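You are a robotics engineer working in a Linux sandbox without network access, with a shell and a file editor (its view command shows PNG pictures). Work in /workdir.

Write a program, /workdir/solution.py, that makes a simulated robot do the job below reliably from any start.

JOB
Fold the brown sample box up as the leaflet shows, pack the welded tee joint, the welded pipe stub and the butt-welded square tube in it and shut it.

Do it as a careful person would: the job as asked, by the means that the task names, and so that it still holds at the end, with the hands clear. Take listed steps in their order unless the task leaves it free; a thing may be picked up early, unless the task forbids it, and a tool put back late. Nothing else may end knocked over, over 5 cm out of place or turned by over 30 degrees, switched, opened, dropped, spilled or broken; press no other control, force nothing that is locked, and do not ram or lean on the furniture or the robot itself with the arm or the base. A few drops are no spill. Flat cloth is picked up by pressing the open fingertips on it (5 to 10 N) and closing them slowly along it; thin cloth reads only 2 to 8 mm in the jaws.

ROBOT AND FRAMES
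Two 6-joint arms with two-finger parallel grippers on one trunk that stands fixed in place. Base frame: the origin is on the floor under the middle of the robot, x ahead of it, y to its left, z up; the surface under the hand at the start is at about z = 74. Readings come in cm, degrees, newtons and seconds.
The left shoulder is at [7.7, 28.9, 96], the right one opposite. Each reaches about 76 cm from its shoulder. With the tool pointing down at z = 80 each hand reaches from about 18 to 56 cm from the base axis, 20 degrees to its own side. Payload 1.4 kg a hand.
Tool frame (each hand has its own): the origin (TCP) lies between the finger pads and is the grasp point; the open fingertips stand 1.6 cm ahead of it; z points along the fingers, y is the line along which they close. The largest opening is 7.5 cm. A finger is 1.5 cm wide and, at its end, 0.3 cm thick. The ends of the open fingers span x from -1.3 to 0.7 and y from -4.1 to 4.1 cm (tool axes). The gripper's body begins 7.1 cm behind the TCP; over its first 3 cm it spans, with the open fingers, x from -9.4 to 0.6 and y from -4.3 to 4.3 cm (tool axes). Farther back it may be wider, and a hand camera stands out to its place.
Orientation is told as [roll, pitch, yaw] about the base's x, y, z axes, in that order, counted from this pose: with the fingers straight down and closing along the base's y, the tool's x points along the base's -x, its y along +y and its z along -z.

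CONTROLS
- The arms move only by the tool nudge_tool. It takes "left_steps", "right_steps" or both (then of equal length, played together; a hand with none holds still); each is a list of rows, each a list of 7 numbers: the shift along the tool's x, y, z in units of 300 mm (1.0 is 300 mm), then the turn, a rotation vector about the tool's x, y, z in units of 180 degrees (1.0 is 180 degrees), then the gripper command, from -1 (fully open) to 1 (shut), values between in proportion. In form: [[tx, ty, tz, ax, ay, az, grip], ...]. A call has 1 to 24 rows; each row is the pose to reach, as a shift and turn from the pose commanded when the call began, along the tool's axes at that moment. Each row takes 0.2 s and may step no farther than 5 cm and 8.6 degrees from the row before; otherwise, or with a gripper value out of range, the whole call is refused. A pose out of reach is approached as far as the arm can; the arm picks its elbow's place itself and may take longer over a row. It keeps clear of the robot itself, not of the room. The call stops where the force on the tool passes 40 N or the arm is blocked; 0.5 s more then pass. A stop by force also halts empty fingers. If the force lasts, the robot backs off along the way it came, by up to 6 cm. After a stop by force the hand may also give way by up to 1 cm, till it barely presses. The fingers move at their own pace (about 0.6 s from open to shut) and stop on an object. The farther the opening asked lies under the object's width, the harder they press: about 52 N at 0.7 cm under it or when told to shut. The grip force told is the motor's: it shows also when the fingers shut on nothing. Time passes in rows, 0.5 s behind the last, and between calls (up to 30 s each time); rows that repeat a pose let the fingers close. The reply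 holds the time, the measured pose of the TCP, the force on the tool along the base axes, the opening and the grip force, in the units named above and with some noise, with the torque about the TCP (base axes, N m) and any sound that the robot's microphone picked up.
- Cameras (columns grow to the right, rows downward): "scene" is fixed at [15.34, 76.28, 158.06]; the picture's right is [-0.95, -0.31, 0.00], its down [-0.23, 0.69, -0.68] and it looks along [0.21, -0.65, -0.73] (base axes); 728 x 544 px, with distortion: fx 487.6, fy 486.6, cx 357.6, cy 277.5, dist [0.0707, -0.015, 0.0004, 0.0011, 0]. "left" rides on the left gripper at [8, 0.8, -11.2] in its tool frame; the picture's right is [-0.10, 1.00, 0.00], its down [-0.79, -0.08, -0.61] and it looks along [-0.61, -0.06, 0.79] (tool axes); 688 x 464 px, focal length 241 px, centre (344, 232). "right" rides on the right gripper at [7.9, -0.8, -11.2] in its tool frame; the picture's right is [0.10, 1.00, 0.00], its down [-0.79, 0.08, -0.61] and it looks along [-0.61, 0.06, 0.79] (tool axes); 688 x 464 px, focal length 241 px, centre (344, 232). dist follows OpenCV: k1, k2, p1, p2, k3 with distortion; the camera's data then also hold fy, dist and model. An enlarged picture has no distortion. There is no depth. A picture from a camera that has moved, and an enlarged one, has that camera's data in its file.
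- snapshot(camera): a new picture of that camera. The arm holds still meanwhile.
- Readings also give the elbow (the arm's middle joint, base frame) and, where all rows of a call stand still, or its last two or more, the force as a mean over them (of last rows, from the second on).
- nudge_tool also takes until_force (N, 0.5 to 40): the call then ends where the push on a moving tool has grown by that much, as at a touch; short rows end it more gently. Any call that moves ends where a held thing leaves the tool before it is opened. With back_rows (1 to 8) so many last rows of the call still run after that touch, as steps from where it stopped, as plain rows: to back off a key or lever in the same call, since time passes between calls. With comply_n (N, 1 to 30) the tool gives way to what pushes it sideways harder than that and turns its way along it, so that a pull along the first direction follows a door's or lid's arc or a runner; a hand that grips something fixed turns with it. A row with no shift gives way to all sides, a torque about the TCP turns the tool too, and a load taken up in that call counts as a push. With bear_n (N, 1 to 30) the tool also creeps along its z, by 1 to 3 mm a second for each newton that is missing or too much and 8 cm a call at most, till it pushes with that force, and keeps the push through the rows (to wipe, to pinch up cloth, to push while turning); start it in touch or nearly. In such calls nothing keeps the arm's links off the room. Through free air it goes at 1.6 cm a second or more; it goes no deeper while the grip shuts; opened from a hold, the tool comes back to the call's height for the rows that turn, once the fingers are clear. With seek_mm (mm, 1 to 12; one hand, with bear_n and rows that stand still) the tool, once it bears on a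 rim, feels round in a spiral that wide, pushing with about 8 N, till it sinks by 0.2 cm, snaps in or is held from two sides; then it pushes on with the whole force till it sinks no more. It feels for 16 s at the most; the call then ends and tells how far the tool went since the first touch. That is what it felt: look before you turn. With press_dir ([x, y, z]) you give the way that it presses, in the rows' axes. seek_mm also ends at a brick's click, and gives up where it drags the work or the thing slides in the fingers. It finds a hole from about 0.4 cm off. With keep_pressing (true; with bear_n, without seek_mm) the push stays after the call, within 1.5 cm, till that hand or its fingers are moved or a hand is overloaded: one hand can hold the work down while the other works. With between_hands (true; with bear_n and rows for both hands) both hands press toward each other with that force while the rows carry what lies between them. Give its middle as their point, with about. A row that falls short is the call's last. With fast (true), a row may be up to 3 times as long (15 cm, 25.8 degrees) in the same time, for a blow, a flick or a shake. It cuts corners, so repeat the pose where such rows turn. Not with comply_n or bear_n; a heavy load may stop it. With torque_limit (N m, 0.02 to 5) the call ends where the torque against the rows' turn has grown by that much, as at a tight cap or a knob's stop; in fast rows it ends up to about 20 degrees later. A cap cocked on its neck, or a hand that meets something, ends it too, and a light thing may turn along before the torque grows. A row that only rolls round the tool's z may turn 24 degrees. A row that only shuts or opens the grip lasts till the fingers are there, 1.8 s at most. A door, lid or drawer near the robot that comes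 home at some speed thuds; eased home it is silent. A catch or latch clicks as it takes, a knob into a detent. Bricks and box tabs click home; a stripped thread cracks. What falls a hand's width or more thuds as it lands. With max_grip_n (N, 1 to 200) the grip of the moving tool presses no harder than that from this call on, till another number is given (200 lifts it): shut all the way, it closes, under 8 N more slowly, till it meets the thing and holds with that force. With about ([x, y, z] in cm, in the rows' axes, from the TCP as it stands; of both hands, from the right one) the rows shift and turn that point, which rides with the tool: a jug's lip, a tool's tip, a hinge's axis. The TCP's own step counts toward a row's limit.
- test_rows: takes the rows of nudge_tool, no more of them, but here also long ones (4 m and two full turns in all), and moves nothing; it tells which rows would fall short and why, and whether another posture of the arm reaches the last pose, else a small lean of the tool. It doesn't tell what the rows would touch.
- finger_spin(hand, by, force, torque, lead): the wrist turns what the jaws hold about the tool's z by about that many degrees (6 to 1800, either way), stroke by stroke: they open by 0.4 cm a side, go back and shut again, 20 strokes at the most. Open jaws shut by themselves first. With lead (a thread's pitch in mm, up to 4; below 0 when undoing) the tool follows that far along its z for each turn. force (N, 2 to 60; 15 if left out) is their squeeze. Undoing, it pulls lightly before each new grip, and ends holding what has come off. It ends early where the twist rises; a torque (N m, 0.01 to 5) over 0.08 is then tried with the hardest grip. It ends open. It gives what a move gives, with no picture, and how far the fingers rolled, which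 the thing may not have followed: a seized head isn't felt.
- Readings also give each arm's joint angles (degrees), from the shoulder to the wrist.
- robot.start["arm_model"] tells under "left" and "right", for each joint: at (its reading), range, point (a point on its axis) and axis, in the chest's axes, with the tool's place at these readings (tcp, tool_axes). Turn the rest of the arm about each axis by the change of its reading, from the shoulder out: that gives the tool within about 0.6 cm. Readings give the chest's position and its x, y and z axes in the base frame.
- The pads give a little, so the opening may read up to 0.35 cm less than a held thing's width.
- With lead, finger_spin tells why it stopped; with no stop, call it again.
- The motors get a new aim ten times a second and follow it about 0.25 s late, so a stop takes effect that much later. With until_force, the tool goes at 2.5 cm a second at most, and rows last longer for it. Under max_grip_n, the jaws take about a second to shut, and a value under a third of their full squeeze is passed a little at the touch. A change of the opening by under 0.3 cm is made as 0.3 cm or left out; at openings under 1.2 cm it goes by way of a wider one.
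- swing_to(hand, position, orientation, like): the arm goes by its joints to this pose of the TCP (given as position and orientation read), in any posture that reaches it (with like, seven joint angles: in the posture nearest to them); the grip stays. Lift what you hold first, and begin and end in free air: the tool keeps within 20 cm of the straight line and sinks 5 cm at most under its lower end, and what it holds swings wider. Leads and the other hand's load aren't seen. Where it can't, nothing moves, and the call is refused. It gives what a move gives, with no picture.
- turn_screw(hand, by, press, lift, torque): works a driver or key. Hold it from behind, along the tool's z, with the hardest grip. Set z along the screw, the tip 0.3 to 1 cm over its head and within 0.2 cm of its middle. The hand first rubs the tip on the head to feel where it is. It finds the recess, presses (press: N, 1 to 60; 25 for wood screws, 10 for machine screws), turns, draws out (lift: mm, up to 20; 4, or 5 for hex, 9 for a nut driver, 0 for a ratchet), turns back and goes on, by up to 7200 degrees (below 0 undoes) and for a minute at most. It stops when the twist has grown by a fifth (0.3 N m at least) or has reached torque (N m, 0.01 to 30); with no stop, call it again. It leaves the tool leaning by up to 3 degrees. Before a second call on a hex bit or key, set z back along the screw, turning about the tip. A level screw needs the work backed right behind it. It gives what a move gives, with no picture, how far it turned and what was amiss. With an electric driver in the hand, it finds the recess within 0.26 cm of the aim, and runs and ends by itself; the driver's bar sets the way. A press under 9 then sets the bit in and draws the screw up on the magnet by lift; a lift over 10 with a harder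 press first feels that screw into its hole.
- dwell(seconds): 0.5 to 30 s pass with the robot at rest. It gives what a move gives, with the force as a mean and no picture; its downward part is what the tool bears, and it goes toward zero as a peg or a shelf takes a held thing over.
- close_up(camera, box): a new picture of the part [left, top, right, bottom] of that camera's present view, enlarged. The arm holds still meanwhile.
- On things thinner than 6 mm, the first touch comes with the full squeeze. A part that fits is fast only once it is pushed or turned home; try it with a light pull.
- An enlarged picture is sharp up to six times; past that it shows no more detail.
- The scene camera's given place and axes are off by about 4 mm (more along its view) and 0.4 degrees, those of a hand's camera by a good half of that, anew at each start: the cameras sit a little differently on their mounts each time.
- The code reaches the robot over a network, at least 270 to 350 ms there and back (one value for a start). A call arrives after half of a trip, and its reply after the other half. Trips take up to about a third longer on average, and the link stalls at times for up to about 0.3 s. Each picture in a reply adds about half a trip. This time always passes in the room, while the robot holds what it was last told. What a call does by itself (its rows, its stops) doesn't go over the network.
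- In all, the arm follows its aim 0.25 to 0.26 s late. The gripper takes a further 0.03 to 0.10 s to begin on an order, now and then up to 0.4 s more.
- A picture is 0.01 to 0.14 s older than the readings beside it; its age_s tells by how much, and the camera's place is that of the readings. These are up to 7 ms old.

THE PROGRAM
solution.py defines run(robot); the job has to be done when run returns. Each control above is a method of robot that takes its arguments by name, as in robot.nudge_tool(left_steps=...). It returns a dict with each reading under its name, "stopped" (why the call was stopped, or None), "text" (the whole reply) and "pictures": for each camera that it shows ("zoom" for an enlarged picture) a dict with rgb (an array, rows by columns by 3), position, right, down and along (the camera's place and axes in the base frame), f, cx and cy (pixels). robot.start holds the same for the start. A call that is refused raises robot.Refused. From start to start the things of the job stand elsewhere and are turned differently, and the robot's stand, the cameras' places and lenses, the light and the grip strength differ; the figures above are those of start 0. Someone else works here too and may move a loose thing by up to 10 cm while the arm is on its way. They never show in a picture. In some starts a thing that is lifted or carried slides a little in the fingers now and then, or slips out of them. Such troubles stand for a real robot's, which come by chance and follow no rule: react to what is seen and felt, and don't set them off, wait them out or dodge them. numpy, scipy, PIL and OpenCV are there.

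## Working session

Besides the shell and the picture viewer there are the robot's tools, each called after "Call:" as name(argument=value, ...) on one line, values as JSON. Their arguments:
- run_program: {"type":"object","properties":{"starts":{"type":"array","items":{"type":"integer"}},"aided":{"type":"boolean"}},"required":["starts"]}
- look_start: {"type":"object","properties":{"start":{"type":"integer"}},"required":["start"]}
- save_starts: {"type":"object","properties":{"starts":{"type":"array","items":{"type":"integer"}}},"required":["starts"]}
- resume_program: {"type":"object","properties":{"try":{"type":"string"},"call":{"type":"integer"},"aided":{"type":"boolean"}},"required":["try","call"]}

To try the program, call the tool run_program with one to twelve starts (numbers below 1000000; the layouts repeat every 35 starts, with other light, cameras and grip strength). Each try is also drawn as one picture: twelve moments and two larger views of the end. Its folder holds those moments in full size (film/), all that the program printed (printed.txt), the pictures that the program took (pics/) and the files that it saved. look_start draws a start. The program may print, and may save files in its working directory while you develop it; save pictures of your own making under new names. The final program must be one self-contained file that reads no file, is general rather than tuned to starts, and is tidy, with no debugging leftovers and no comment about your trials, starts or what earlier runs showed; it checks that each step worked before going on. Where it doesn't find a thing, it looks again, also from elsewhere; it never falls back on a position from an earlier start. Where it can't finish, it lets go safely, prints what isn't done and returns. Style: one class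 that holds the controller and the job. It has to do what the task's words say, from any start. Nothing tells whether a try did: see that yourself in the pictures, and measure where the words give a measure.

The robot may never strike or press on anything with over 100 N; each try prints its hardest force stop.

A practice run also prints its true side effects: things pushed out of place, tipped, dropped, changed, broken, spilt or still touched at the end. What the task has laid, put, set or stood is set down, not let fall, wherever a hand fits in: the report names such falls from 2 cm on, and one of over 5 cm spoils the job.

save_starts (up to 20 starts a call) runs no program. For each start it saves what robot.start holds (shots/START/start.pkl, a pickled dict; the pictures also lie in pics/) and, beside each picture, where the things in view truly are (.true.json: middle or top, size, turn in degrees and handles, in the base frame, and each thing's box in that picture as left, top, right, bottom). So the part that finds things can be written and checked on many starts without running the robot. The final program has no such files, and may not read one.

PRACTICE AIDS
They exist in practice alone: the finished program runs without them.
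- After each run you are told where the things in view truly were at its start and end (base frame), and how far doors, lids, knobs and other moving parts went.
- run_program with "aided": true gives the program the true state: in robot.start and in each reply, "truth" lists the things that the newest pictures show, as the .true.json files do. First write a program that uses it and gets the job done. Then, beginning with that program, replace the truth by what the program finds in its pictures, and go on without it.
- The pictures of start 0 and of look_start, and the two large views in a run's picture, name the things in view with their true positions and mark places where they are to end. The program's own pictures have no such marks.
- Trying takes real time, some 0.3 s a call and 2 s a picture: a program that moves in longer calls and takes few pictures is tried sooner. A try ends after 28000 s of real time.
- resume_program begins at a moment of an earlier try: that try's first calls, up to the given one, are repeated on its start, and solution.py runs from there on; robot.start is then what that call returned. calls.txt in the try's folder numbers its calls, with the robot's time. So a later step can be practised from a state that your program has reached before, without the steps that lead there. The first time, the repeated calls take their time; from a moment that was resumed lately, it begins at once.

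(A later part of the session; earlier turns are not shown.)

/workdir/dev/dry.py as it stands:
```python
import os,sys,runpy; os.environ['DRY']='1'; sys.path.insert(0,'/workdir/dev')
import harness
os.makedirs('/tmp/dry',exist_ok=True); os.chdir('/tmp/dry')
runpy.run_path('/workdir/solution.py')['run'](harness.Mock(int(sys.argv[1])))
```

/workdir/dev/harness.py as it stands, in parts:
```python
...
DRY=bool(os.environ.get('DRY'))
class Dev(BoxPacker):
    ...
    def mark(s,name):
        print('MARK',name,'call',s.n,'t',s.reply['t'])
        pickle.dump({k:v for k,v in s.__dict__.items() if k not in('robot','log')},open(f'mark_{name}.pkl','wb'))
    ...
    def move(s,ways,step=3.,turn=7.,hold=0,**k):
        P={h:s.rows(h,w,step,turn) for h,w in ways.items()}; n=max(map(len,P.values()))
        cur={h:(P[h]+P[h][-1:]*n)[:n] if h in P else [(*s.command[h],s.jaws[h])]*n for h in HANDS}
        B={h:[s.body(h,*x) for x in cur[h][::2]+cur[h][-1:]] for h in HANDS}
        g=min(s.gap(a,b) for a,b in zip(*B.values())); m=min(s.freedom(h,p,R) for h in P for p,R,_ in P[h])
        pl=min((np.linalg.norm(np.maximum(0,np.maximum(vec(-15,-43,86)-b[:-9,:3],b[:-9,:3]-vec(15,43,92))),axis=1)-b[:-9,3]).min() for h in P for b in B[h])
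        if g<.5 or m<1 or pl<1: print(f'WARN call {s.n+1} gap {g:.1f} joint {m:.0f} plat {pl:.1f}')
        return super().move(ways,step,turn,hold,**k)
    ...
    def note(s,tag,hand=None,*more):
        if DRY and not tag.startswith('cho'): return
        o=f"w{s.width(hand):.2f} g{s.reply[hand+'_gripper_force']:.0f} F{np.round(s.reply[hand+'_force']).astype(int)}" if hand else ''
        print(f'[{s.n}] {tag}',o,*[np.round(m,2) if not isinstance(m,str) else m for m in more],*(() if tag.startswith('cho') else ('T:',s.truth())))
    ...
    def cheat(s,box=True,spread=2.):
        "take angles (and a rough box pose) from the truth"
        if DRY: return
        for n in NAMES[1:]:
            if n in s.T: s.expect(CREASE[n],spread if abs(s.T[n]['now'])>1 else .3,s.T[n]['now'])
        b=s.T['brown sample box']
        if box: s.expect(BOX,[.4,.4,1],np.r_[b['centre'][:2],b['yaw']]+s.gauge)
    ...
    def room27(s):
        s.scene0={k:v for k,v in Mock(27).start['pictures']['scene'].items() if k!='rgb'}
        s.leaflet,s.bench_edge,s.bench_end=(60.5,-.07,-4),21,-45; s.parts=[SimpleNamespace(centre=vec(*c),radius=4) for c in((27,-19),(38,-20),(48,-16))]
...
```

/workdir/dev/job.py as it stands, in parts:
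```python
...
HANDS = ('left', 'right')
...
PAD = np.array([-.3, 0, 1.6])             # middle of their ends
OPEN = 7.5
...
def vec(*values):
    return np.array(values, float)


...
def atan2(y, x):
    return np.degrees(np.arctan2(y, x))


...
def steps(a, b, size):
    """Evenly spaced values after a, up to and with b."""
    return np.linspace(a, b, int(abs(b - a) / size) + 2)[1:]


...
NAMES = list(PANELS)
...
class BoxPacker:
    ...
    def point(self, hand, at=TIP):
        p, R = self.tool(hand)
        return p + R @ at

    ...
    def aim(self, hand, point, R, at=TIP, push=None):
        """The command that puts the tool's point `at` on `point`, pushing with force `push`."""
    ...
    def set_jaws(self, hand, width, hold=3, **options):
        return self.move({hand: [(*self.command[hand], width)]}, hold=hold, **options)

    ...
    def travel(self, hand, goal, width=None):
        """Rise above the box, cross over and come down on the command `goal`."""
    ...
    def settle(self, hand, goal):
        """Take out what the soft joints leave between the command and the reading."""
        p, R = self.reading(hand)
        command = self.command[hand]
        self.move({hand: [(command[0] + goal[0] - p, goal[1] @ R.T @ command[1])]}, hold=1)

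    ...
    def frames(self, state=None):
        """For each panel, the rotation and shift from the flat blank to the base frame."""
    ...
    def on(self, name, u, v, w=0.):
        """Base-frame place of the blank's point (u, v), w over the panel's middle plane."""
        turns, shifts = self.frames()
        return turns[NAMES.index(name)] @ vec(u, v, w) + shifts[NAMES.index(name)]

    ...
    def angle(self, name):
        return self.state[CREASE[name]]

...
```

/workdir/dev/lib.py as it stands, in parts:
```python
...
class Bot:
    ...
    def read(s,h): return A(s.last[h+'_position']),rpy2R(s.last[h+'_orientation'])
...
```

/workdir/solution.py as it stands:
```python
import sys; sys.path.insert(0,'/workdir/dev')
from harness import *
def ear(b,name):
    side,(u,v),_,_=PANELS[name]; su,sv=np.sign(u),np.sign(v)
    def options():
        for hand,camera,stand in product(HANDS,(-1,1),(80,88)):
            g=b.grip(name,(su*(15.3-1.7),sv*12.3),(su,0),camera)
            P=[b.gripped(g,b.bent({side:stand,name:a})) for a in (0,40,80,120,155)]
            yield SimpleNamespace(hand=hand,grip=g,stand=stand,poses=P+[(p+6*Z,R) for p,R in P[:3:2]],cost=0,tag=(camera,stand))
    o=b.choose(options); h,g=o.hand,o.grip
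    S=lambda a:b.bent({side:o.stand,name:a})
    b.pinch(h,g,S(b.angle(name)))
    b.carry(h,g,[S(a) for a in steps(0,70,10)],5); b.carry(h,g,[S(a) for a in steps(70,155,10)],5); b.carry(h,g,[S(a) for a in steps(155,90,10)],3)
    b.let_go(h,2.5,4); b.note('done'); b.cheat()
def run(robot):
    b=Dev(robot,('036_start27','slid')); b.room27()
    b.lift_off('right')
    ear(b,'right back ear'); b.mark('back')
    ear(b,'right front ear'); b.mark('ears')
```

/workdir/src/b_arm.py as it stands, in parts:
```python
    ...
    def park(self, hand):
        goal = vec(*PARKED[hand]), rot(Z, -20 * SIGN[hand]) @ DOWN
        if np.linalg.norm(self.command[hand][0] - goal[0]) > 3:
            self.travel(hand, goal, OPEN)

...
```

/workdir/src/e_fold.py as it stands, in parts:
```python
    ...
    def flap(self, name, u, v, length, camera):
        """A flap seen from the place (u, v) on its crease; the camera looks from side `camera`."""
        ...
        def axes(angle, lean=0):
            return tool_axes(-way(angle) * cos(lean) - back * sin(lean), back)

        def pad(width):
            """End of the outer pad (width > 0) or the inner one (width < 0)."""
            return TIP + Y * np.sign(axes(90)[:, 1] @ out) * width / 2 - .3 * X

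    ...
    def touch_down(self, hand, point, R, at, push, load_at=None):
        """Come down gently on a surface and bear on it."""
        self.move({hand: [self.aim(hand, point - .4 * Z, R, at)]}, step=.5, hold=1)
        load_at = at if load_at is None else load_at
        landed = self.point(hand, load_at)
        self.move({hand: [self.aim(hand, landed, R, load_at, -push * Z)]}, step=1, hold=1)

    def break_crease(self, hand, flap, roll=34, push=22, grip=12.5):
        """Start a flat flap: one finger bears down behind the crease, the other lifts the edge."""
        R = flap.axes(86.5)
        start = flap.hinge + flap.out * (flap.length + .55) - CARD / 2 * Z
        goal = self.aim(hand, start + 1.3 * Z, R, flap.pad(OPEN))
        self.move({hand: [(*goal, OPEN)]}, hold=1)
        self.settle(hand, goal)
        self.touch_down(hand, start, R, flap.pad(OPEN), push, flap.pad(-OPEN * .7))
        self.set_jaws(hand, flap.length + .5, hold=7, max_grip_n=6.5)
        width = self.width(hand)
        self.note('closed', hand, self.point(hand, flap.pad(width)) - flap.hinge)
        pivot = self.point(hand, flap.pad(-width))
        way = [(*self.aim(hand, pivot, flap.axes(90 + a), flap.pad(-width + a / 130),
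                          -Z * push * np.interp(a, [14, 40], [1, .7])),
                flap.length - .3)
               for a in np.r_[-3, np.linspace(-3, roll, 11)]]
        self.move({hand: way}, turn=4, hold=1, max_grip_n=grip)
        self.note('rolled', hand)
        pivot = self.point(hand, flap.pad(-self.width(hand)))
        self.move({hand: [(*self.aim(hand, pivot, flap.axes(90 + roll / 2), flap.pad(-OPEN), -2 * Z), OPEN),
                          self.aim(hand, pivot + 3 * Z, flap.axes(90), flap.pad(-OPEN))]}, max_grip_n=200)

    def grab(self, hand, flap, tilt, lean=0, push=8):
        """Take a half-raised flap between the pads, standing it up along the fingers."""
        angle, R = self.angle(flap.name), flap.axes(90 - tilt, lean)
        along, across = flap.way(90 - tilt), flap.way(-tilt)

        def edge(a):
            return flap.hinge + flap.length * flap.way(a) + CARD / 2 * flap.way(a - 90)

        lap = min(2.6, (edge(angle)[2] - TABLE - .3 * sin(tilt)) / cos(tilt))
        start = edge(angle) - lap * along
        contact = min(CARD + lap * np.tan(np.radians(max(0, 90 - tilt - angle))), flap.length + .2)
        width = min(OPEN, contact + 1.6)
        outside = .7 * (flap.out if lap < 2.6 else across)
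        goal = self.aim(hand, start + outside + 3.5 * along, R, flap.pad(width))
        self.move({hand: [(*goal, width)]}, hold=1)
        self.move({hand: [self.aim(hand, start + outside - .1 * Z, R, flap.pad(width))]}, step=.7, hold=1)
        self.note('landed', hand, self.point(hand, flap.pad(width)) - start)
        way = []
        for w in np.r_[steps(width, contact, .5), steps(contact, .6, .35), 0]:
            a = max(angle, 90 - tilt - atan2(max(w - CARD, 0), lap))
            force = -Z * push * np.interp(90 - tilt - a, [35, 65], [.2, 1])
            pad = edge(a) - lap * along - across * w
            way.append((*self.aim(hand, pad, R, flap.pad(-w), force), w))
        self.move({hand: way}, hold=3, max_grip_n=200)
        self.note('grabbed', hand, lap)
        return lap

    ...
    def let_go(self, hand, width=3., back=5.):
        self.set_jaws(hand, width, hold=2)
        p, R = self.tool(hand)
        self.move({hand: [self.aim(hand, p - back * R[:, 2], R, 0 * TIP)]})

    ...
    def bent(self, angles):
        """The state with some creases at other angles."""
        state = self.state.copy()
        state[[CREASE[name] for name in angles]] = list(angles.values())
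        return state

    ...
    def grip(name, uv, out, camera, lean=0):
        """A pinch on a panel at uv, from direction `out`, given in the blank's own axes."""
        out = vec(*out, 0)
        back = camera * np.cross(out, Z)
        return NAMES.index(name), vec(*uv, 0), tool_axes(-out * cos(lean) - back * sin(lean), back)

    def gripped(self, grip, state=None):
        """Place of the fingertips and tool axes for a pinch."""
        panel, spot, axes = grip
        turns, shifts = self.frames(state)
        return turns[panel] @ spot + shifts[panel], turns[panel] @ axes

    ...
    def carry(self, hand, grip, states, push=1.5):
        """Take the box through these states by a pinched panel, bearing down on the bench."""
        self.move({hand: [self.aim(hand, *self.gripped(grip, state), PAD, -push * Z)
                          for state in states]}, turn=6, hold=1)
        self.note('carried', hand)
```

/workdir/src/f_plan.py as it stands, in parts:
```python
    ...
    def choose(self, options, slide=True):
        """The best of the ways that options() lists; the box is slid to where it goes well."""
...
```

Call:
resume_program(try="036_start27", call=91, aided=true)

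```text
start 27: the program ran to its end; ended at 317 s after 25 calls; force stops 0; side effects: none; picture: runs/039_start27/film.png
truly, at the start (base frame, cm): brown sample box middle [42.6, 14.8, 74.1], turned 8.0 degrees; welded tee joint middle [27.0, -19.1, 75.3], turned 24.0 degrees; brown sample box inside top [42.5, 15.0, 74.3], turned 8.0 degrees; welded pipe stub middle [38.2, -19.8, 75.3], turned 172.0 degrees; butt-welded square tube middle [48.7, -13.4, 75.2], turned 116.0 degrees; brown sample box inner wall middle [44.8, -2.3, 74.1], turned to -0.0 degrees (shut 90.0, open 0.0); brown sample box left front ear middle [31.4, 2.0, 74.1], turned to -0.0 degrees (shut 90.0, open 0.0); brown sample box wall top middle [44.4, 0.7, 74.1], turned to -0.0 degrees (shut 90.0, open 0.0); brown sample box left side middle [29.9, 13.2, 74.1], turned to 0.0 degrees (shut 90.0, open 0.0); brown sample box front wall middle [44.1, 3.6, 74.1], turned to -0.0 degrees (shut 90.0, open 0.0); brown sample box left back ear middle [28.4, 24.3, 74.1], turned to 0.0 degrees (shut 90.0, open 0.0); brown sample box back wall middle [41.1, 26.1, 74.1], turned to -0.0 degrees (shut 90.0, open 0.0); brown sample box right front ear middle [56.7, 5.4, 74.1], turned to -0.0 degrees (shut 90.0, open 0.0); brown sample box left lid wing middle [27.9, 35.6, 74.1], turned to 0.0 degrees (shut 90.0, open 0.0); brown sample box right side middle [55.3, 16.5, 74.1], turned to 0.0 degrees (shut 90.0, open 0.0); brown sample box lid middle [39.6, 36.8, 74.1], turned to 0.0 degrees (shut 90.0, open 0.0)
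truly, at the end (base frame, cm): brown sample box middle [35.1, 7.1, 74.1], turned -9.0 degrees; welded tee joint middle [27.0, -19.1, 75.3], turned 24.0 degrees; brown sample box inside top [35.1, 7.3, 74.3], turned -9.0 degrees; welded pipe stub middle [38.2, -19.8, 75.3], turned 172.0 degrees; butt-welded square tube middle [47.8, -16.8, 75.2], turned 145.0 degrees; brown sample box right front ear middle [41.5, -3.0, 77.4], turned to 78.9 degrees (shut 90.0, open 0.0); brown sample box front wall middle [33.3, -4.1, 74.2], turned to 0.4 degrees (shut 90.0, open 0.0); brown sample box right side middle [45.7, 5.3, 76.7], turned to 77.0 degrees (shut 90.0, open 0.0); brown sample box wall top middle [32.8, -7.0, 74.2], turned to 0.3 degrees (shut 90.0, open 0.0); brown sample box inner wall middle [32.3, -9.9, 74.2], turned to 0.1 degrees (shut 90.0, open 0.0); brown sample box left front ear middle [24.8, -0.3, 77.8], turned to 76.9 degrees (shut 90.0, open 0.0); brown sample box right back ear middle [44.4, 14.5, 77.4], turned to 80.2 degrees (shut 90.0, open 0.0); brown sample box left side middle [23.8, 9.0, 76.5], turned to 61.4 degrees (shut 90.0, open 0.0); brown sample box back wall middle [37.0, 18.3, 74.1], turned to 0.0 degrees (shut 90.0, open 0.0); brown sample box left back ear middle [27.8, 17.5, 77.8], turned to 75.9 degrees (shut 90.0, open 0.0); brown sample box left lid wing middle [27.2, 31.2, 74.2], turned to 0.5 degrees (shut 90.0, open 0.0)
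truly, parts that move: brown sample box inner wall turns from 90 (shut) to 0 (open) degrees: -0 at the start, -0 to 0.1 on the way, 0.1 at the end; brown sample box left front ear turns from 90 (shut) to 0 (open) degrees: -0 at the start, -0 to 77.1 on the way, 76.9 at the end; brown sample box wall top turns from 90 (shut) to 0 (open) degrees: -0 at the start, -0 to 0.3 on the way, 0.3 at the end; brown sample box left side turns from 90 (shut) to 0 (open) degrees: 0 at the start, 0 to 84.5 on the way, 61.4 at the end; brown sample box front wall turns from 90 (shut) to 0 (open) degrees: -0 at the start, -0 to 0.4 on the way, 0.4 at the end; brown sample box left back ear turns from 90 (shut) to 0 (open) degrees: 0 at the start, 0 to 76.1 on the way, 75.9 at the end; brown sample box back wall turns from 90 (shut) to 0 (open) degrees: -0 at the start, -0.5 to 0.4 on the way, 0 at the end; brown sample box right front ear turns from 90 (shut) to 0 (open) degrees: -0 at the start, -0.1 to 149 on the way, 78.9 at the end
[92] choose  8.25 8.25 [38.24  8.26 -7.  ]
[92] chose  left (-1, 88) 8.25
[96] pinched w0.21 g51 F[ 3 -1  0] T: LS=61 LFE=77 LBE=76 RS=88 |39.0,7.7,-6
[97] carried w0.21 g53 F[ 1 -1  4] T: LS=61 LFE=77 LBE=76 RS=88 RBE=68 |39.0,7.7,-6
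[98] carried w0.21 g52 F[2 0 5] T: LS=61 LFE=77 LBE=76 RS=89 RBE=153 |39.0,7.7,-6
[99] carried w0.21 g52 F[ 2 -1  4] T: LS=61 LFE=77 LBE=76 RS=89 RBE=89 |39.0,7.7,-6
[101] done  T: LS=61 LFE=77 LBE=76 RS=77 RBE=80 |39.0,7.7,-6
MARK back call 101 t 274.8
[101] choose  -11.17 8.49 [33.  7. -7.]
[105] pinched w0.21 g52 F[-2  0  0] T: LS=84 LFE=77 LBE=76 RS=76 RBE=80 |39.1,7.8,-6
[106] carried w0.21 g52 F[3 4 2] T: LS=84 LFE=77 LBE=76 RS=76 RBE=80 |34.6,6.7,-6
[108] choose  8.22 8.22 [34.14  7.06 -6.  ]
[108] chose  right (1, 88) 8.22
[111] pinched w0.21 g48 F[2 1 0] T: LS=61 LFE=77 LBE=76 RS=88 RBE=80 |34.8,6.6,-7
[112] carried w0.21 g48 F[-2 -1  4] T: LS=61 LFE=77 LBE=76 RS=89 RFE=68 RBE=80 |34.8,6.6,-7
[113] carried w0.21 g48 F[-9 -6  5] T: LS=61 LFE=77 LBE=76 RS=89 RFE=149 RBE=80 |35.1,7.1,-9
[114] carried w0.21 g48 F[1 0 2] T: LS=61 LFE=77 LBE=76 RS=88 RFE=86 RBE=80 |35.1,7.1,-9
[116] done  T: LS=61 LFE=77 LBE=76 RS=77 RFE=79 RBE=80 |35.1,7.1,-9
MARK ears call 116 t 317.1
```

```bash
cd /workdir
python3 - <<'E'
s=open('src/e_fold.py').read()
s=s.replace('''        angle, R = self.angle(flap.name), flap.axes(90 - tilt, lean)
''','''        R = flap.axes(90 - tilt, lean)
''').replace("def grab(self, hand, flap, tilt, lean=0, push=8):","def grab(self, hand, flap, angle, tilt=4, lean=0, push=8):")
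open('src/e_fold.py','w').write(s)
open('solution.py','w').write('''import sys; sys.path.insert(0,'/workdir/dev')
from harness import *
def front(b,phi,psi): return b.bent({'front wall':phi,'wall top':psi/2,'inner wall':psi/2})
def through(*pts,size=8):
    return [a+(c-a)*t for a,c in zip(np.array(pts,float),np.array(pts[1:],float)) for t in steps(0,1,size/abs(c-a).max())]
def precurl(b):
    way=[(0,86),(0,140),(10,95),(50,70),(92,55),(55,72)]
    def options():
        for hand,camera,lean in product(HANDS,(-1,1),(-15,0,15)):
            f=b.flap('wall top',0,-13.96,5.84,camera); u=2*f.back@b.frames()[0][0][:,0]; f=b.flap('wall top',u,-13.96,5.84,camera)
            g=b.grip('inner wall',(u,-18.6),(0,-1),camera,lean)
            P=[(f.hinge+3*f.out+z*Z,f.axes(a)) for a,z in((86,0),(86,8),(124,2))]+[b.gripped(g,front(b,*w)) for w in way]
            yield SimpleNamespace(hand=hand,grip=g,u=u,camera=camera,lean=lean,poses=P,cost=abs(lean)/10,tag=(camera,lean))
    o=b.choose(options); h=o.hand
    f=b.flap('wall top',o.u,-13.96,5.84,o.camera); b.travel(h,b.aim(h,f.hinge+f.out*2+7*Z,f.axes(90)),OPEN)
    b.break_crease(h,f); b.note('broken'); b.cheat(); b.mark('broken')
    f=b.flap('wall top',o.u,-13.96,5.84,o.camera); e=b.on('inner wall',o.u,-19.8)-f.hinge
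    lap=b.grab(h,f,atan2(e[2],e@f.out),4,o.lean); g=b.grip('inner wall',(o.u,-19.8+lap),(0,-1),o.camera,o.lean)
    for a,c in zip(way,way[1:]): b.carry(h,g,[front(b,*w) for w in through(a,c)],5)
    b.let_go(h,3.5,3); b.note('done'); b.cheat()
def roll_way(b,camera,lean,u=0):
    f=b.flap('front wall',u,-8.65,5.3,camera); phi,psi=b.angle('front wall'),b.angle('wall top')+b.angle('inner wall'); W=[]
    keys=[(phi,psi-22,65,2.5,0),(phi,psi,65,2,0),(65,110,68,1,3),(86,108,72,0,5),(91,135,84,0,5),(91,180,92,0,2),(91,180,92,-1,2)]
    for phi,psi,a,gap,push in [keys[0]]+through(*keys):
        turns,shifts=b.frames(front(b,phi,psi)); i,j=NAMES.index('inner wall'),NAMES.index('wall top')
        I=turns[i]@vec(u,-18.4,-.15)+shifts[i]; T=turns[j]@vec(u,-13.96,-.15)+shifts[j]
        width=np.clip((T-I)@f.way(a-90)+gap,0,OPEN)
        if psi<135: width=max(width,np.interp(psi,[110,135],[4.5,0]))
        W.append((I,f.axes(a,lean),f.pad(-width),width,-push*Z))
    return W
def roll(b):
    def options():
        for hand,camera,lean in product(HANDS,(-1,1),(-15,0,15)):
            W=roll_way(b,camera,lean); P=[(p+R@(PAD-at),R) for p,R,at,_,_ in W[::4]]
            yield SimpleNamespace(hand=hand,way=W,poses=P+[(P[0][0]+4*Z,P[0][1])],cost=abs(lean)/10,tag=(camera,lean))
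    o=b.choose(options); h=o.hand; W=[(*b.aim(h,p,R,at,F),w) for p,R,at,w,F in o.way]
    b.travel(h,W[0][:2],W[0][2])
    for part in np.array_split(np.arange(1,len(W)),6): b.move({h:[W[i] for i in part]},hold=1); b.note('roll',h)
    b.set_jaws(h,0); b.note('squeezed',h); b.let_go(h,3,6); b.note('done'); b.cheat()
def run(robot):
    b=Dev(robot,('039_start27','ears')); b.room27()
    precurl(b)
    if DRY: b.state=front(b,52,75)
    b.mark('curled'); roll(b); b.mark('front')
''')
E
python3 dev/dry.py 27
```

```text
[116] choose  5.54 5.54 [34.64  7.46 -9.  ]
[116] chose  left (1, 0) 5.54
MARK broken call 125 t 317.1
WARN call 126 gap 0.0 joint 7 plat 2.2
WARN call 127 gap 0.1 joint 7 plat 3.4
MARK curled call 135 t 317.1
[135] choose  9.0 9.0 [34.64  7.46 -9.  ]
[135] chose  right (1, 0) 9.0
MARK front call 146 t 317.1
```

```bash
cd /workdir; sed -i "s/^PARKED = .*/PARKED = {'left': (22, 44, 104), 'right': (23, -30, 105)}/" src/a_head.py; sed -i "s/goal = vec(\*PARKED\[hand\]), rot(Z, -20 \* SIGN\[hand\]) @ DOWN/goal = vec(*PARKED[hand]), DOWN/" src/b_arm.py; python3 dev/dry.py 27
```

```text
[116] choose  5.54 5.54 [34.64  7.46 -9.  ]
[116] chose  left (1, 0) 5.54
WARN call 117 gap 34.7 joint -5 plat 14.0
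MARK broken call 125 t 317.1
MARK curled call 135 t 317.1
[135] choose  9.0 9.0 [34.64  7.46 -9.  ]
[135] chose  right (1, 0) 9.0
WARN call 136 gap 30.3 joint -1 plat 9.0
WARN call 137 gap 38.0 joint -5 plat 5.7
MARK front call 146 t 317.1
```

Call:
resume_program(try="039_start27", call=116, aided=true)

```text
start 27: the program crashed; ended at 321 s after 1 calls; force stops 0; side effects: none; picture: runs/040_start27/film.png
truly, at the start (base frame, cm): brown sample box middle [42.6, 14.8, 74.1], turned 8.0 degrees; welded tee joint middle [27.0, -19.1, 75.3], turned 24.0 degrees; brown sample box inside top [42.5, 15.0, 74.3], turned 8.0 degrees; welded pipe stub middle [38.2, -19.8, 75.3], turned 172.0 degrees; butt-welded square tube middle [48.7, -13.4, 75.2], turned 116.0 degrees; brown sample box inner wall middle [44.8, -2.3, 74.1], turned to -0.0 degrees (shut 90.0, open 0.0); brown sample box left front ear middle [31.4, 2.0, 74.1], turned to -0.0 degrees (shut 90.0, open 0.0); brown sample box wall top middle [44.4, 0.7, 74.1], turned to -0.0 degrees (shut 90.0, open 0.0); brown sample box left side middle [29.9, 13.2, 74.1], turned to 0.0 degrees (shut 90.0, open 0.0); brown sample box front wall middle [44.1, 3.6, 74.1], turned to -0.0 degrees (shut 90.0, open 0.0); brown sample box left back ear middle [28.4, 24.3, 74.1], turned to 0.0 degrees (shut 90.0, open 0.0); brown sample box back wall middle [41.1, 26.1, 74.1], turned to -0.0 degrees (shut 90.0, open 0.0); brown sample box right front ear middle [56.7, 5.4, 74.1], turned to -0.0 degrees (shut 90.0, open 0.0); brown sample box left lid wing middle [27.9, 35.6, 74.1], turned to 0.0 degrees (shut 90.0, open 0.0); brown sample box right side middle [55.3, 16.5, 74.1], turned to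 0.0 degrees (shut 90.0, open 0.0); brown sample box lid middle [39.6, 36.8, 74.1], turned to 0.0 degrees (shut 90.0, open 0.0)
truly, at the end (base frame, cm): brown sample box middle [35.1, 7.1, 74.1], turned -9.0 degrees; welded tee joint middle [27.0, -19.1, 75.3], turned 24.0 degrees; brown sample box inside top [35.1, 7.3, 74.3], turned -9.0 degrees; welded pipe stub middle [38.2, -19.8, 75.3], turned 172.0 degrees; butt-welded square tube middle [47.8, -16.8, 75.2], turned 145.0 degrees; brown sample box left lid wing middle [27.2, 31.2, 74.2], turned to 0.5 degrees (shut 90.0, open 0.0); brown sample box lid flap middle [40.4, 39.1, 74.2], turned to 0.1 degrees (shut 90.0, open 0.0); brown sample box inner wall middle [32.3, -9.9, 74.2], turned to 0.1 degrees (shut 90.0, open 0.0); brown sample box lid middle [38.7, 28.9, 74.1], turned to -0.0 degrees (shut 90.0, open 0.0); brown sample box wall top middle [32.8, -7.0, 74.2], turned to 0.3 degrees (shut 90.0, open 0.0); brown sample box right front ear middle [41.5, -3.0, 77.4], turned to 78.9 degrees (shut 90.0, open 0.0); brown sample box front wall middle [33.3, -4.1, 74.2], turned to 0.4 degrees (shut 90.0, open 0.0); brown sample box left front ear middle [24.8, -0.3, 77.8], turned to 76.9 degrees (shut 90.0, open 0.0); brown sample box left back ear middle [27.8, 17.5, 77.8], turned to 75.9 degrees (shut 90.0, open 0.0); brown sample box back wall middle [37.0, 18.3, 74.1], turned to 0.0 degrees (shut 90.0, open 0.0); brown sample box right lid wing middle [50.4, 27.3, 74.2], turned to 0.6 degrees (shut 90.0, open 0.0)
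truly, parts that move: brown sample box inner wall turns from 90 (shut) to 0 (open) degrees: -0 at the start, -0 to 0.1 on the way, 0.1 at the end; brown sample box left front ear turns from 90 (shut) to 0 (open) degrees: -0 at the start, -0 to 77.1 on the way, 76.9 at the end; brown sample box wall top turns from 90 (shut) to 0 (open) degrees: -0 at the start, -0 to 0.3 on the way, 0.3 at the end; brown sample box left side turns from 90 (shut) to 0 (open) degrees: 0 at the start, 0 to 84.5 on the way, 61.4 at the end; brown sample box front wall turns from 90 (shut) to 0 (open) degrees: -0 at the start, -0 to 0.4 on the way, 0.4 at the end; brown sample box left back ear turns from 90 (shut) to 0 (open) degrees: 0 at the start, 0 to 76.1 on the way, 75.9 at the end; brown sample box back wall turns from 90 (shut) to 0 (open) degrees: -0 at the start, -0.5 to 0.4 on the way, 0 at the end; brown sample box right front ear turns from 90 (shut) to 0 (open) degrees: -0 at the start, -0.1 to 149 on the way, 78.9 at the end
[116] choose  5.54 5.54 [34.64  7.46 -9.  ]
[116] chose  left (1, 0) 5.54
WARN call 117 gap 34.7 joint -5 plat 14.0
NOTE 117 right hand out of reach, approached as far as the arm can: row 11 (row 11: joint 4 at its end (1 is at the shoulder); short by 3.7 cm and 1.0 degrees)
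Traceback (most recent call last):
  File "solution.py", line 42, in run
    precurl(b)
    ~~~~~~~^^^
  File "solution.py", line 14, in precurl
    o=b.choose(options); h=o.hand
  File "/workdir/dev/job.py", line 898, in choose
    self.park(OTHER[option.hand])
    ~~~~~~~~~^^^^^^^^^^^^^^^^^^^^
  File "/workdir/dev/job.py", line 332, in park
    self.travel(hand, goal, OPEN)
    ~~~~~~~~~~~^^^^^^^^^^^^^^^^^^
  File "/workdir/dev/job.py", line 346, in travel
    raise Trouble(f'the {hand} arm was stopped on its way')
job.Trouble: the right arm was stopped on its way
```

```bash
cd /workdir; sed -i "s/^PARKED = .*/PARKED = {'left': (-35, -20, 100, 80, 90, 0), 'right': (0, -20, 100, 80, 90, 0)}/" src/a_head.py; sed -i "s/goal = vec(\*PARKED\[hand\]), DOWN/goal = self.pose_for(hand, PARKED[hand])[:2]/" src/b_arm.py; python3 dev/dry.py 27
```

```text
[116] choose  5.54 5.54 [34.64  7.46 -9.  ]
[116] chose  left (1, 0) 5.54
MARK broken call 125 t 317.1
MARK curled call 135 t 317.1
[135] choose  9.0 9.0 [34.64  7.46 -9.  ]
[135] chose  right (1, 0) 9.0
MARK front call 146 t 317.1
```

Call:
resume_program(try="039_start27", call=116, aided=true)

```text
start 27: the program crashed; ended at 378 s after 21 calls; force stops 1, the hardest at 40 N; side effects: none; picture: runs/041_start27/film.png
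truly, at the start (base frame, cm): brown sample box middle [42.6, 14.8, 74.1], turned 8.0 degrees; welded tee joint middle [27.0, -19.1, 75.3], turned 24.0 degrees; brown sample box inside top [42.5, 15.0, 74.3], turned 8.0 degrees; welded pipe stub middle [38.2, -19.8, 75.3], turned 172.0 degrees; butt-welded square tube middle [48.7, -13.4, 75.2], turned 116.0 degrees; brown sample box inner wall middle [44.8, -2.3, 74.1], turned to -0.0 degrees (shut 90.0, open 0.0); brown sample box left front ear middle [31.4, 2.0, 74.1], turned to -0.0 degrees (shut 90.0, open 0.0); brown sample box wall top middle [44.4, 0.7, 74.1], turned to -0.0 degrees (shut 90.0, open 0.0); brown sample box left side middle [29.9, 13.2, 74.1], turned to 0.0 degrees (shut 90.0, open 0.0); brown sample box front wall middle [44.1, 3.6, 74.1], turned to -0.0 degrees (shut 90.0, open 0.0); brown sample box left back ear middle [28.4, 24.3, 74.1], turned to 0.0 degrees (shut 90.0, open 0.0); brown sample box back wall middle [41.1, 26.1, 74.1], turned to -0.0 degrees (shut 90.0, open 0.0); brown sample box right front ear middle [56.7, 5.4, 74.1], turned to -0.0 degrees (shut 90.0, open 0.0); brown sample box left lid wing middle [27.9, 35.6, 74.1], turned to 0.0 degrees (shut 90.0, open 0.0); brown sample box right side middle [55.3, 16.5, 74.1], turned to 0.0 degrees (shut 90.0, open 0.0); brown sample box lid middle [39.6, 36.8, 74.1], turned to 0.0 degrees (shut 90.0, open 0.0)
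truly, at the end (base frame, cm): brown sample box middle [35.1, 8.2, 74.2], turned -10.0 degrees; welded tee joint middle [27.0, -19.1, 75.3], turned 24.0 degrees; brown sample box inside top [35.1, 8.4, 74.3], turned -10.0 degrees; welded pipe stub middle [38.2, -19.8, 75.3], turned 172.0 degrees; brown sample box inner wall middle [32.1, -8.8, 74.3], turned to -1.5 degrees (shut 90.0, open 0.0); brown sample box wall top middle [32.6, -5.9, 74.2], turned to 3.9 degrees (shut 90.0, open 0.0); brown sample box front wall middle [33.1, -3.0, 74.2], turned to -0.7 degrees (shut 90.0, open 0.0); brown sample box right front ear middle [41.4, -2.1, 77.4], turned to 74.9 degrees (shut 90.0, open 0.0); brown sample box left front ear middle [24.7, 0.9, 77.9], turned to 76.7 degrees (shut 90.0, open 0.0); brown sample box right side middle [45.7, 6.3, 76.8], turned to 76.8 degrees (shut 90.0, open 0.0); brown sample box left side middle [23.8, 10.2, 76.5], turned to 61.3 degrees (shut 90.0, open 0.0); brown sample box right back ear middle [44.4, 15.5, 77.4], turned to 79.8 degrees (shut 90.0, open 0.0); brown sample box left back ear middle [27.9, 18.7, 77.8], turned to 75.6 degrees (shut 90.0, open 0.0); brown sample box back wall middle [37.0, 19.4, 74.2], turned to 0.2 degrees (shut 90.0, open 0.0); brown sample box left lid wing middle [27.4, 32.4, 74.2], turned to 0.5 degrees (shut 90.0, open 0.0); brown sample box lid flap middle [40.7, 40.2, 74.2], turned to 0.1 degrees (shut 90.0, open 0.0)
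truly, parts that move: brown sample box inner wall turns from 90 (shut) to 0 (open) degrees: -0 at the start, -1.5 to 0.1 on the way, -1.5 at the end; brown sample box left front ear turns from 90 (shut) to 0 (open) degrees: -0 at the start, -0 to 76.9 on the way, 76.7 at the end; brown sample box wall top turns from 90 (shut) to 0 (open) degrees: -0 at the start, -0 to 4.3 on the way, 3.9 at the end; brown sample box left side turns from 90 (shut) to 0 (open) degrees: 0 at the start, 0 to 61.4 on the way, 61.3 at the end; brown sample box front wall turns from 90 (shut) to 0 (open) degrees: -0 at the start, -0.7 to 0.4 on the way, -0.7 at the end; brown sample box left back ear turns from 90 (shut) to 0 (open) degrees: 0 at the start, 0 to 75.9 on the way, 75.6 at the end; brown sample box back wall turns from 90 (shut) to 0 (open) degrees: -0 at the start, -0.1 to 0.2 on the way, 0.2 at the end; brown sample box right front ear turns from 90 (shut) to 0 (open) degrees: -0 at the start, -0 to 78.9 on the way, 74.9 at the end
[116] choose  5.54 5.54 [34.64  7.46 -9.  ]
[116] chose  left (1, 0) 5.54
[123] closed w6.95 g7 F[ 0  2 20] [-0.93 -6.25  0.07] T: LS=61 LFE=77 LBE=76 RS=77 RFE=79 RBE=80 |35.1,6.8,-9
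[124] rolled w5.57 g0 F[ 0 -1 15] T: WT=4 LS=61 LFE=77 LBE=76 RS=77 RFE=75 RBE=80 |35.1,6.9,-9
[125] broken  T: WT=4 LS=61 LFE=77 LBE=76 RS=77 RFE=75 RBE=80 |35.1,6.9,-9
MARK broken call 125 t 346.2
[127] landed w4.29 g0 F[ 1 -2  2] [-0.07 -0.82  0.54] T: WT=3 IW=-2 LS=61 LFE=77 LBE=76 RS=77 RFE=75 RBE=80 |35.1,6.9,-9
[128] grabbed w0.00 g38 F[ 1 -2  1] 0.29 T: WT=4 IW=-2 LS=61 LFE=77 LBE=76 RS=77 RFE=75 RBE=80 |35.1,8.2,-10
[129] carried w0.00 g38 F[-5  1  2] T: WT=4 IW=-2 LS=61 LFE=77 LBE=76 RS=77 RFE=75 RBE=80 |35.1,8.2,-10
[130] carried w0.00 g38 F[-1  1  0] T: WT=4 IW=-2 LS=61 LFE=77 LBE=76 RS=77 RFE=75 RBE=80 |35.1,8.2,-10
[131] carried w0.00 g39 F[1 0 0] T: WT=4 IW=-2 LS=61 LFE=77 LBE=76 RS=77 RFE=75 RBE=80 |35.1,8.2,-10
[132] carried w0.00 g39 F[-1  0  3] T: WT=4 IW=-2 LS=61 LFE=77 LBE=76 RS=77 RFE=75 RBE=80 |35.1,8.2,-10
[133] carried w0.00 g38 F[-1  0 -1] T: WT=4 IW=-2 LS=61 LFE=77 LBE=76 RS=77 RFE=75 RBE=80 |35.1,8.2,-10
[135] done  T: WT=4 IW=-2 LS=61 LFE=77 LBE=76 RS=77 RFE=75 RBE=80 |35.1,8.2,-10
MARK curled call 135 t 369.8
[135] choose  8.66 8.66 [ 34.64   8.56 -10.  ]
[135] chose  right (1, 0) 8.66
STOPPED 137 stopped in row 12 (right hand): the force on the tool passed its limit
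Traceback (most recent call last):
  File "solution.py", line 44, in run
    b.mark('curled'); roll(b); b.mark('front')
                      ~~~~^^^
  File "solution.py", line 37, in roll
    b.travel(h,W[0][:2],W[0][2])
    ~~~~~~~~^^^^^^^^^^^^^^^^^^^^
  File "/workdir/dev/job.py", line 346, in travel
    raise Trouble(f'the {hand} arm was stopped on its way')
job.Trouble: the right arm was stopped on its way
```

```bash
cd /workdir; grep -h "closed\|rolled" runs/03[0-2]*/printed.txt | cut -c1-100; python3 - <<'E'
s=open('src/e_fold.py').read()
a=s.index("        self.set_jaws(hand, flap.length + .5"); e=s.index("        self.note('rolled'")
s=s[:a]+'''        pivot, width = self.point(hand, flap.pad(-OPEN)), flap.length + .5
        force = -Z * push - 5 * flap.out
        self.move({hand: [(*self.aim(hand, pivot, R, flap.pad(-OPEN), force), OPEN)]})
        self.move({hand: [(*self.aim(hand, pivot, R, flap.pad(-width), force), width)]},
                  hold=5, max_grip_n=grip)
        width = self.width(hand)
        self.note('closed', hand, self.point(hand, flap.pad(width)) - flap.hinge)
        pivot = self.point(hand, flap.pad(-width))
        way = [(*self.aim(hand, pivot, flap.axes(90 + a), flap.pad(-width + a / 130),
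                          force * np.interp(a, [14, 40], [1, .7])), flap.length - .3)
               for a in np.r_[-3, -3, np.linspace(-3, roll, 11)]]
        self.move({hand: way}, turn=4, hold=1)
'''+s[e:]
s=s.replace("flap.pad(-OPEN * .7))","flap.pad(-OPEN * .6))")
s=s.replace("""        self.move({hand: [(*self.aim(hand, pivot, R, flap.pad(-OPEN), force), OPEN)]})
        self.move({hand: [(*self.aim(hand, pivot, R, flap.pad(-width), force), width)]},
                  hold=5, max_grip_n=grip)""","""        self.move({hand: [(*self.aim(hand, pivot - flap.out * (w - .6 * w) / -2, R, flap.pad(-.6 * w), force), w)
                          for w in (OPEN, width)]}, hold=5, max_grip_n=grip)""").replace("pivot - flap.out * (w - .6 * w) / -2","pivot + .2 * w * flap.out")
open('src/e_fold.py','w').write(s)
s=open('solution.py').read()
s=s.replace("b.cheat(); b.mark('broken')","b.cheat(); b.mark('broken')\n    if not DRY and b.angle('wall top')+b.angle('inner wall')<7: raise SystemExit")
s=s.replace("b.mark('curled');","b.mark('curled')\n    if b.angle('front wall')<30: return\n   ")
open('solution.py','w').write(s)
E
python3 dev/dry.py 27
```

```text
[8] closed w6.73 g8 F[ 2  0 20] [-5.89 -0.69 -0.03] T:  |42.3,14.8,7
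[9] rolled w5.79 g0 F[-1  0 17] T: LS=12 |42.4,14.8,8
[26] closed w5.85 g8 F[ 2 -1 20] [ 5.51 -0.   -0.16] T: LS=62 |38.5,11.9,1
[27] rolled w4.81 g0 F[ 0  1 15] T: LS=62 RS=9 |38.3,11.9,1
[26] closed w5.89 g12 F[ 2 -2 21] [ 5.51  0.06 -0.15] T: LS=62 |38.6,11.9,1
[27] rolled w5.02 g3 F[ 1  0 16] T: LS=62 RS=36 |38.3,11.9,1
[26] closed w6.04 g6 F[ 1  0 21] [ 5.42  1.28 -0.08] T: LS=61 |38.4,11.9,14
[27] rolled w4.90 g0 F[ 0  0 15] T: LS=61 RS=13 |38.1,11.8,14
[116] choose  5.54 5.54 [34.64  7.46 -9.  ]
[116] chose  left (1, 0) 5.54
MARK broken call 125 t 317.1
MARK curled call 135 t 317.1
[135] choose  9.0 9.0 [34.64  7.46 -9.  ]
[135] chose  right (1, 0) 9.0
MARK front call 146 t 317.1
```

Call:
resume_program(try="039_start27", call=116, aided=true)

```text
start 27: the program ran to its end; ended at 367 s after 19 calls; force stops 0; side effects: none; picture: runs/042_start27/film.png
truly, at the start (base frame, cm): brown sample box middle [42.6, 14.8, 74.1], turned 8.0 degrees; welded tee joint middle [27.0, -19.1, 75.3], turned 24.0 degrees; brown sample box inside top [42.5, 15.0, 74.3], turned 8.0 degrees; welded pipe stub middle [38.2, -19.8, 75.3], turned 172.0 degrees; butt-welded square tube middle [48.7, -13.4, 75.2], turned 116.0 degrees; brown sample box inner wall middle [44.8, -2.3, 74.1], turned to -0.0 degrees (shut 90.0, open 0.0); brown sample box left front ear middle [31.4, 2.0, 74.1], turned to -0.0 degrees (shut 90.0, open 0.0); brown sample box wall top middle [44.4, 0.7, 74.1], turned to -0.0 degrees (shut 90.0, open 0.0); brown sample box left side middle [29.9, 13.2, 74.1], turned to 0.0 degrees (shut 90.0, open 0.0); brown sample box front wall middle [44.1, 3.6, 74.1], turned to -0.0 degrees (shut 90.0, open 0.0); brown sample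 box left back ear middle [28.4, 24.3, 74.1], turned to 0.0 degrees (shut 90.0, open 0.0); brown sample box back wall middle [41.1, 26.1, 74.1], turned to -0.0 degrees (shut 90.0, open 0.0); brown sample box right front ear middle [56.7, 5.4, 74.1], turned to -0.0 degrees (shut 90.0, open 0.0); brown sample box left lid wing middle [27.9, 35.6, 74.1], turned to 0.0 degrees (shut 90.0, open 0.0); brown sample box right side middle [55.3, 16.5, 74.1], turned to 0.0 degrees (shut 90.0, open 0.0); brown sample box lid middle [39.6, 36.8, 74.1], turned to 0.0 degrees (shut 90.0, open 0.0)
truly, at the end (base frame, cm): brown sample box middle [35.3, 9.5, 74.2], turned -10.0 degrees; welded tee joint middle [27.0, -19.1, 75.3], turned 24.0 degrees; brown sample box inside top [35.3, 9.7, 74.3], turned -10.0 degrees; welded pipe stub middle [38.2, -19.8, 75.3], turned 172.0 degrees; butt-welded square tube middle [47.8, -16.8, 75.2], turned 145.0 degrees; brown sample box left front ear middle [25.0, 2.1, 77.9], turned to 76.5 degrees (shut 90.0, open 0.0); brown sample box front wall middle [33.4, -1.7, 74.2], turned to -0.9 degrees (shut 90.0, open 0.0); brown sample box wall top middle [32.9, -4.6, 74.2], turned to 7.0 degrees (shut 90.0, open 0.0); brown sample box right front ear middle [41.7, -1.0, 77.4], turned to 70.8 degrees (shut 90.0, open 0.0); brown sample box left side middle [24.0, 11.4, 76.5], turned to 61.2 degrees (shut 90.0, open 0.0); brown sample box inner wall middle [32.4, -7.5, 74.5], turned to 0.5 degrees (shut 90.0, open 0.0); brown sample box right side middle [45.9, 7.7, 76.8], turned to 76.5 degrees (shut 90.0, open 0.0); brown sample box left back ear middle [28.0, 19.9, 77.8], turned to 75.4 degrees (shut 90.0, open 0.0); brown sample box right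 back ear middle [44.6, 16.9, 77.4], turned to 79.6 degrees (shut 90.0, open 0.0); brown sample box back wall middle [37.2, 20.7, 74.2], turned to 0.2 degrees (shut 90.0, open 0.0); brown sample box lid middle [39.0, 31.3, 74.1], turned to 0.0 degrees (shut 90.0, open 0.0)
truly, parts that move: brown sample box inner wall turns from 90 (shut) to 0 (open) degrees: -0 at the start, -0 to 14.9 on the way, 0.5 at the end; brown sample box left front ear turns from 90 (shut) to 0 (open) degrees: -0 at the start, -0 to 76.9 on the way, 76.5 at the end; brown sample box wall top turns from 90 (shut) to 0 (open) degrees: -0 at the start, -0 to 27 on the way, 7 at the end; brown sample box left side turns from 90 (shut) to 0 (open) degrees: 0 at the start, 0 to 61.4 on the way, 61.2 at the end; brown sample box front wall turns from 90 (shut) to 0 (open) degrees: -0 at the start, -0.9 to 0.4 on the way, -0.9 at the end; brown sample box left back ear turns from 90 (shut) to 0 (open) degrees: 0 at the start, 0 to 75.9 on the way, 75.4 at the end; brown sample box back wall turns from 90 (shut) to 0 (open) degrees: -0 at the start, -0.1 to 0.2 on the way, 0.2 at the end; brown sample box right front ear turns from 90 (shut) to 0 (open) degrees: -0 at the start, -0 to 78.9 on the way, 70.8 at the end
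[116] choose  5.54 5.54 [34.64  7.46 -9.  ]
[116] chose  left (1, 0) 5.54
[123] closed w6.93 g14 F[ 2 -5 21] [-0.57 -5.63 -0.11] T: LS=61 LFE=77 LBE=76 RS=77 RFE=79 RBE=80 |35.1,7.0,-9
[124] rolled w5.70 g5 F[-2 -5 15] T: WT=27 IW=15 LS=61 LFE=77 LBE=76 RS=77 RFE=72 RBE=80 |35.2,7.4,-9
[125] broken  T: WT=8 LS=61 LFE=77 LBE=76 RS=76 RFE=71 RBE=80 |35.2,7.6,-9
MARK broken call 125 t 342.3
[127] landed w5.89 g0 F[ 1 -2  1] [-0.05 -0.87  0.51] T: WT=8 LS=61 LFE=77 LBE=76 RS=76 RFE=71 RBE=80 |35.2,7.6,-9
[128] grabbed w0.00 g40 F[ 1 -2 -1] 0.95 T: WT=7 LS=61 LFE=76 LBE=75 RS=76 RFE=71 RBE=80 |35.3,9.5,-10
[129] carried w0.00 g40 F[0 1 0] T: WT=7 LS=61 LFE=76 LBE=75 RS=76 RFE=71 RBE=80 |35.3,9.5,-10
[130] carried w0.00 g39 F[ 4 -3  0] T: WT=7 LS=61 LFE=76 LBE=75 RS=76 RFE=71 RBE=80 |35.3,9.5,-10
[131] carried w0.00 g40 F[0 0 0] T: WT=7 LS=61 LFE=76 LBE=75 RS=76 RFE=71 RBE=80 |35.3,9.5,-10
[132] carried w0.00 g40 F[-4  0  3] T: WT=7 LS=61 LFE=76 LBE=75 RS=76 RFE=71 RBE=80 |35.3,9.5,-10
[133] carried w0.00 g40 F[ 6 -2 -1] T: WT=7 LS=61 LFE=76 LBE=75 RS=76 RFE=71 RBE=80 |35.3,9.5,-10
[135] done  T: WT=7 LS=61 LFE=76 LBE=75 RS=76 RFE=71 RBE=80 |35.3,9.5,-10
MARK curled call 135 t 366.8
```

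```bash
cd /workdir; python3 - <<'E'
s=open('src/e_fold.py').read()
a=s.index("    def break_crease"); e=s.index("    def grab")
s=s[:a]+'''    def break_crease(self, hand, flap, angle, inset, roll=34, push=22):
        """Bend a low flap up: one finger bears down behind the crease, the other lifts the edge."""
        R, reach = flap.axes(86.5), flap.length * cos(angle)
        width = min(OPEN, reach + .6 + inset)
        start = flap.hinge + flap.out * (reach + .6) - CARD / 2 * Z
        self.move({hand: [(*self.aim(hand, start + (2 + angle / 10) * Z, R, flap.pad(width)), width)]})
        goal = self.aim(hand, start + 1.3 * Z, R, flap.pad(width))
        self.move({hand: [goal]}, step=1.5, hold=1)
        self.settle(hand, goal)
        self.touch_down(hand, start, R, flap.pad(width), push, flap.pad(-width * .6))
        pivot, force = self.point(hand, flap.pad(-width)), -Z * push - 5 * flap.out
        self.move({hand: [(*self.aim(hand, pivot + .2 * w * flap.out, R, flap.pad(-.6 * w), force), w)
                          for w in (width, reach - .1)]}, hold=5, max_grip_n=12.5)
        width = self.width(hand)
        self.note('closed', hand, self.point(hand, flap.pad(width)) - flap.hinge)
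        pivot = self.point(hand, flap.pad(-width))
        way = [(*self.aim(hand, pivot, flap.axes(90 + a), flap.pad(-width + a / 130),
                          force * np.interp(a, [14, 40], [1, .7])), reach - .5)
               for a in np.r_[-3, np.linspace(-3, roll, 11)]]
        self.move({hand: way}, turn=4, hold=1)
        self.note('rolled', hand)
        pivot, width = self.point(hand, flap.pad(-self.width(hand))), min(OPEN, width + 1)
        self.move({hand: [(*self.aim(hand, pivot, flap.axes(90 + roll / 2), flap.pad(-width), -2 * Z), width),
                          self.aim(hand, pivot + 4 * Z, flap.axes(90), flap.pad(-width))]}, max_grip_n=200)

'''+s[e:]
s=s.replace("self.move({hand: [self.aim(hand, start + outside - .1 * Z, R, flap.pad(width))]}, step=.7, hold=1)","self.move({hand: [self.aim(hand, start + outside, R, flap.pad(width), -3 * Z * (lap < 2.6))]},\n                  step=.7, hold=1)")
open('src/e_fold.py','w').write(s)
s=open('solution.py').read()
s=s.replace("-13.96,5.84","-14.64,5.16").replace("b.flap('wall top'","b.flap('inner wall'").replace("u=2*f.back","u=3*f.back")
s=s.replace("    b.break_crease(h,f); b.note('broken'); b.cheat(); b.mark('broken')","""    for a in (0,13): b.break_crease(h,f,a,.35); b.note('broken')
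    b.cheat(); b.mark('broken')""")
open('solution.py','w').write(s)
E
python3 dev/dry.py 27
```

```text
[116] choose  6.97 6.97 [34.64  7.46 -9.  ]
[116] chose  left (1, 0) 6.97
WARN call 127 gap 12.3 joint 17 plat 0.9
MARK broken call 134 t 317.1
WARN call 135 gap 10.7 joint 12 plat 0.7
MARK curled call 144 t 317.1
[144] choose  9.0 9.0 [34.64  7.46 -9.  ]
[144] chose  right (1, 0) 9.0
MARK front call 155 t 317.1
```

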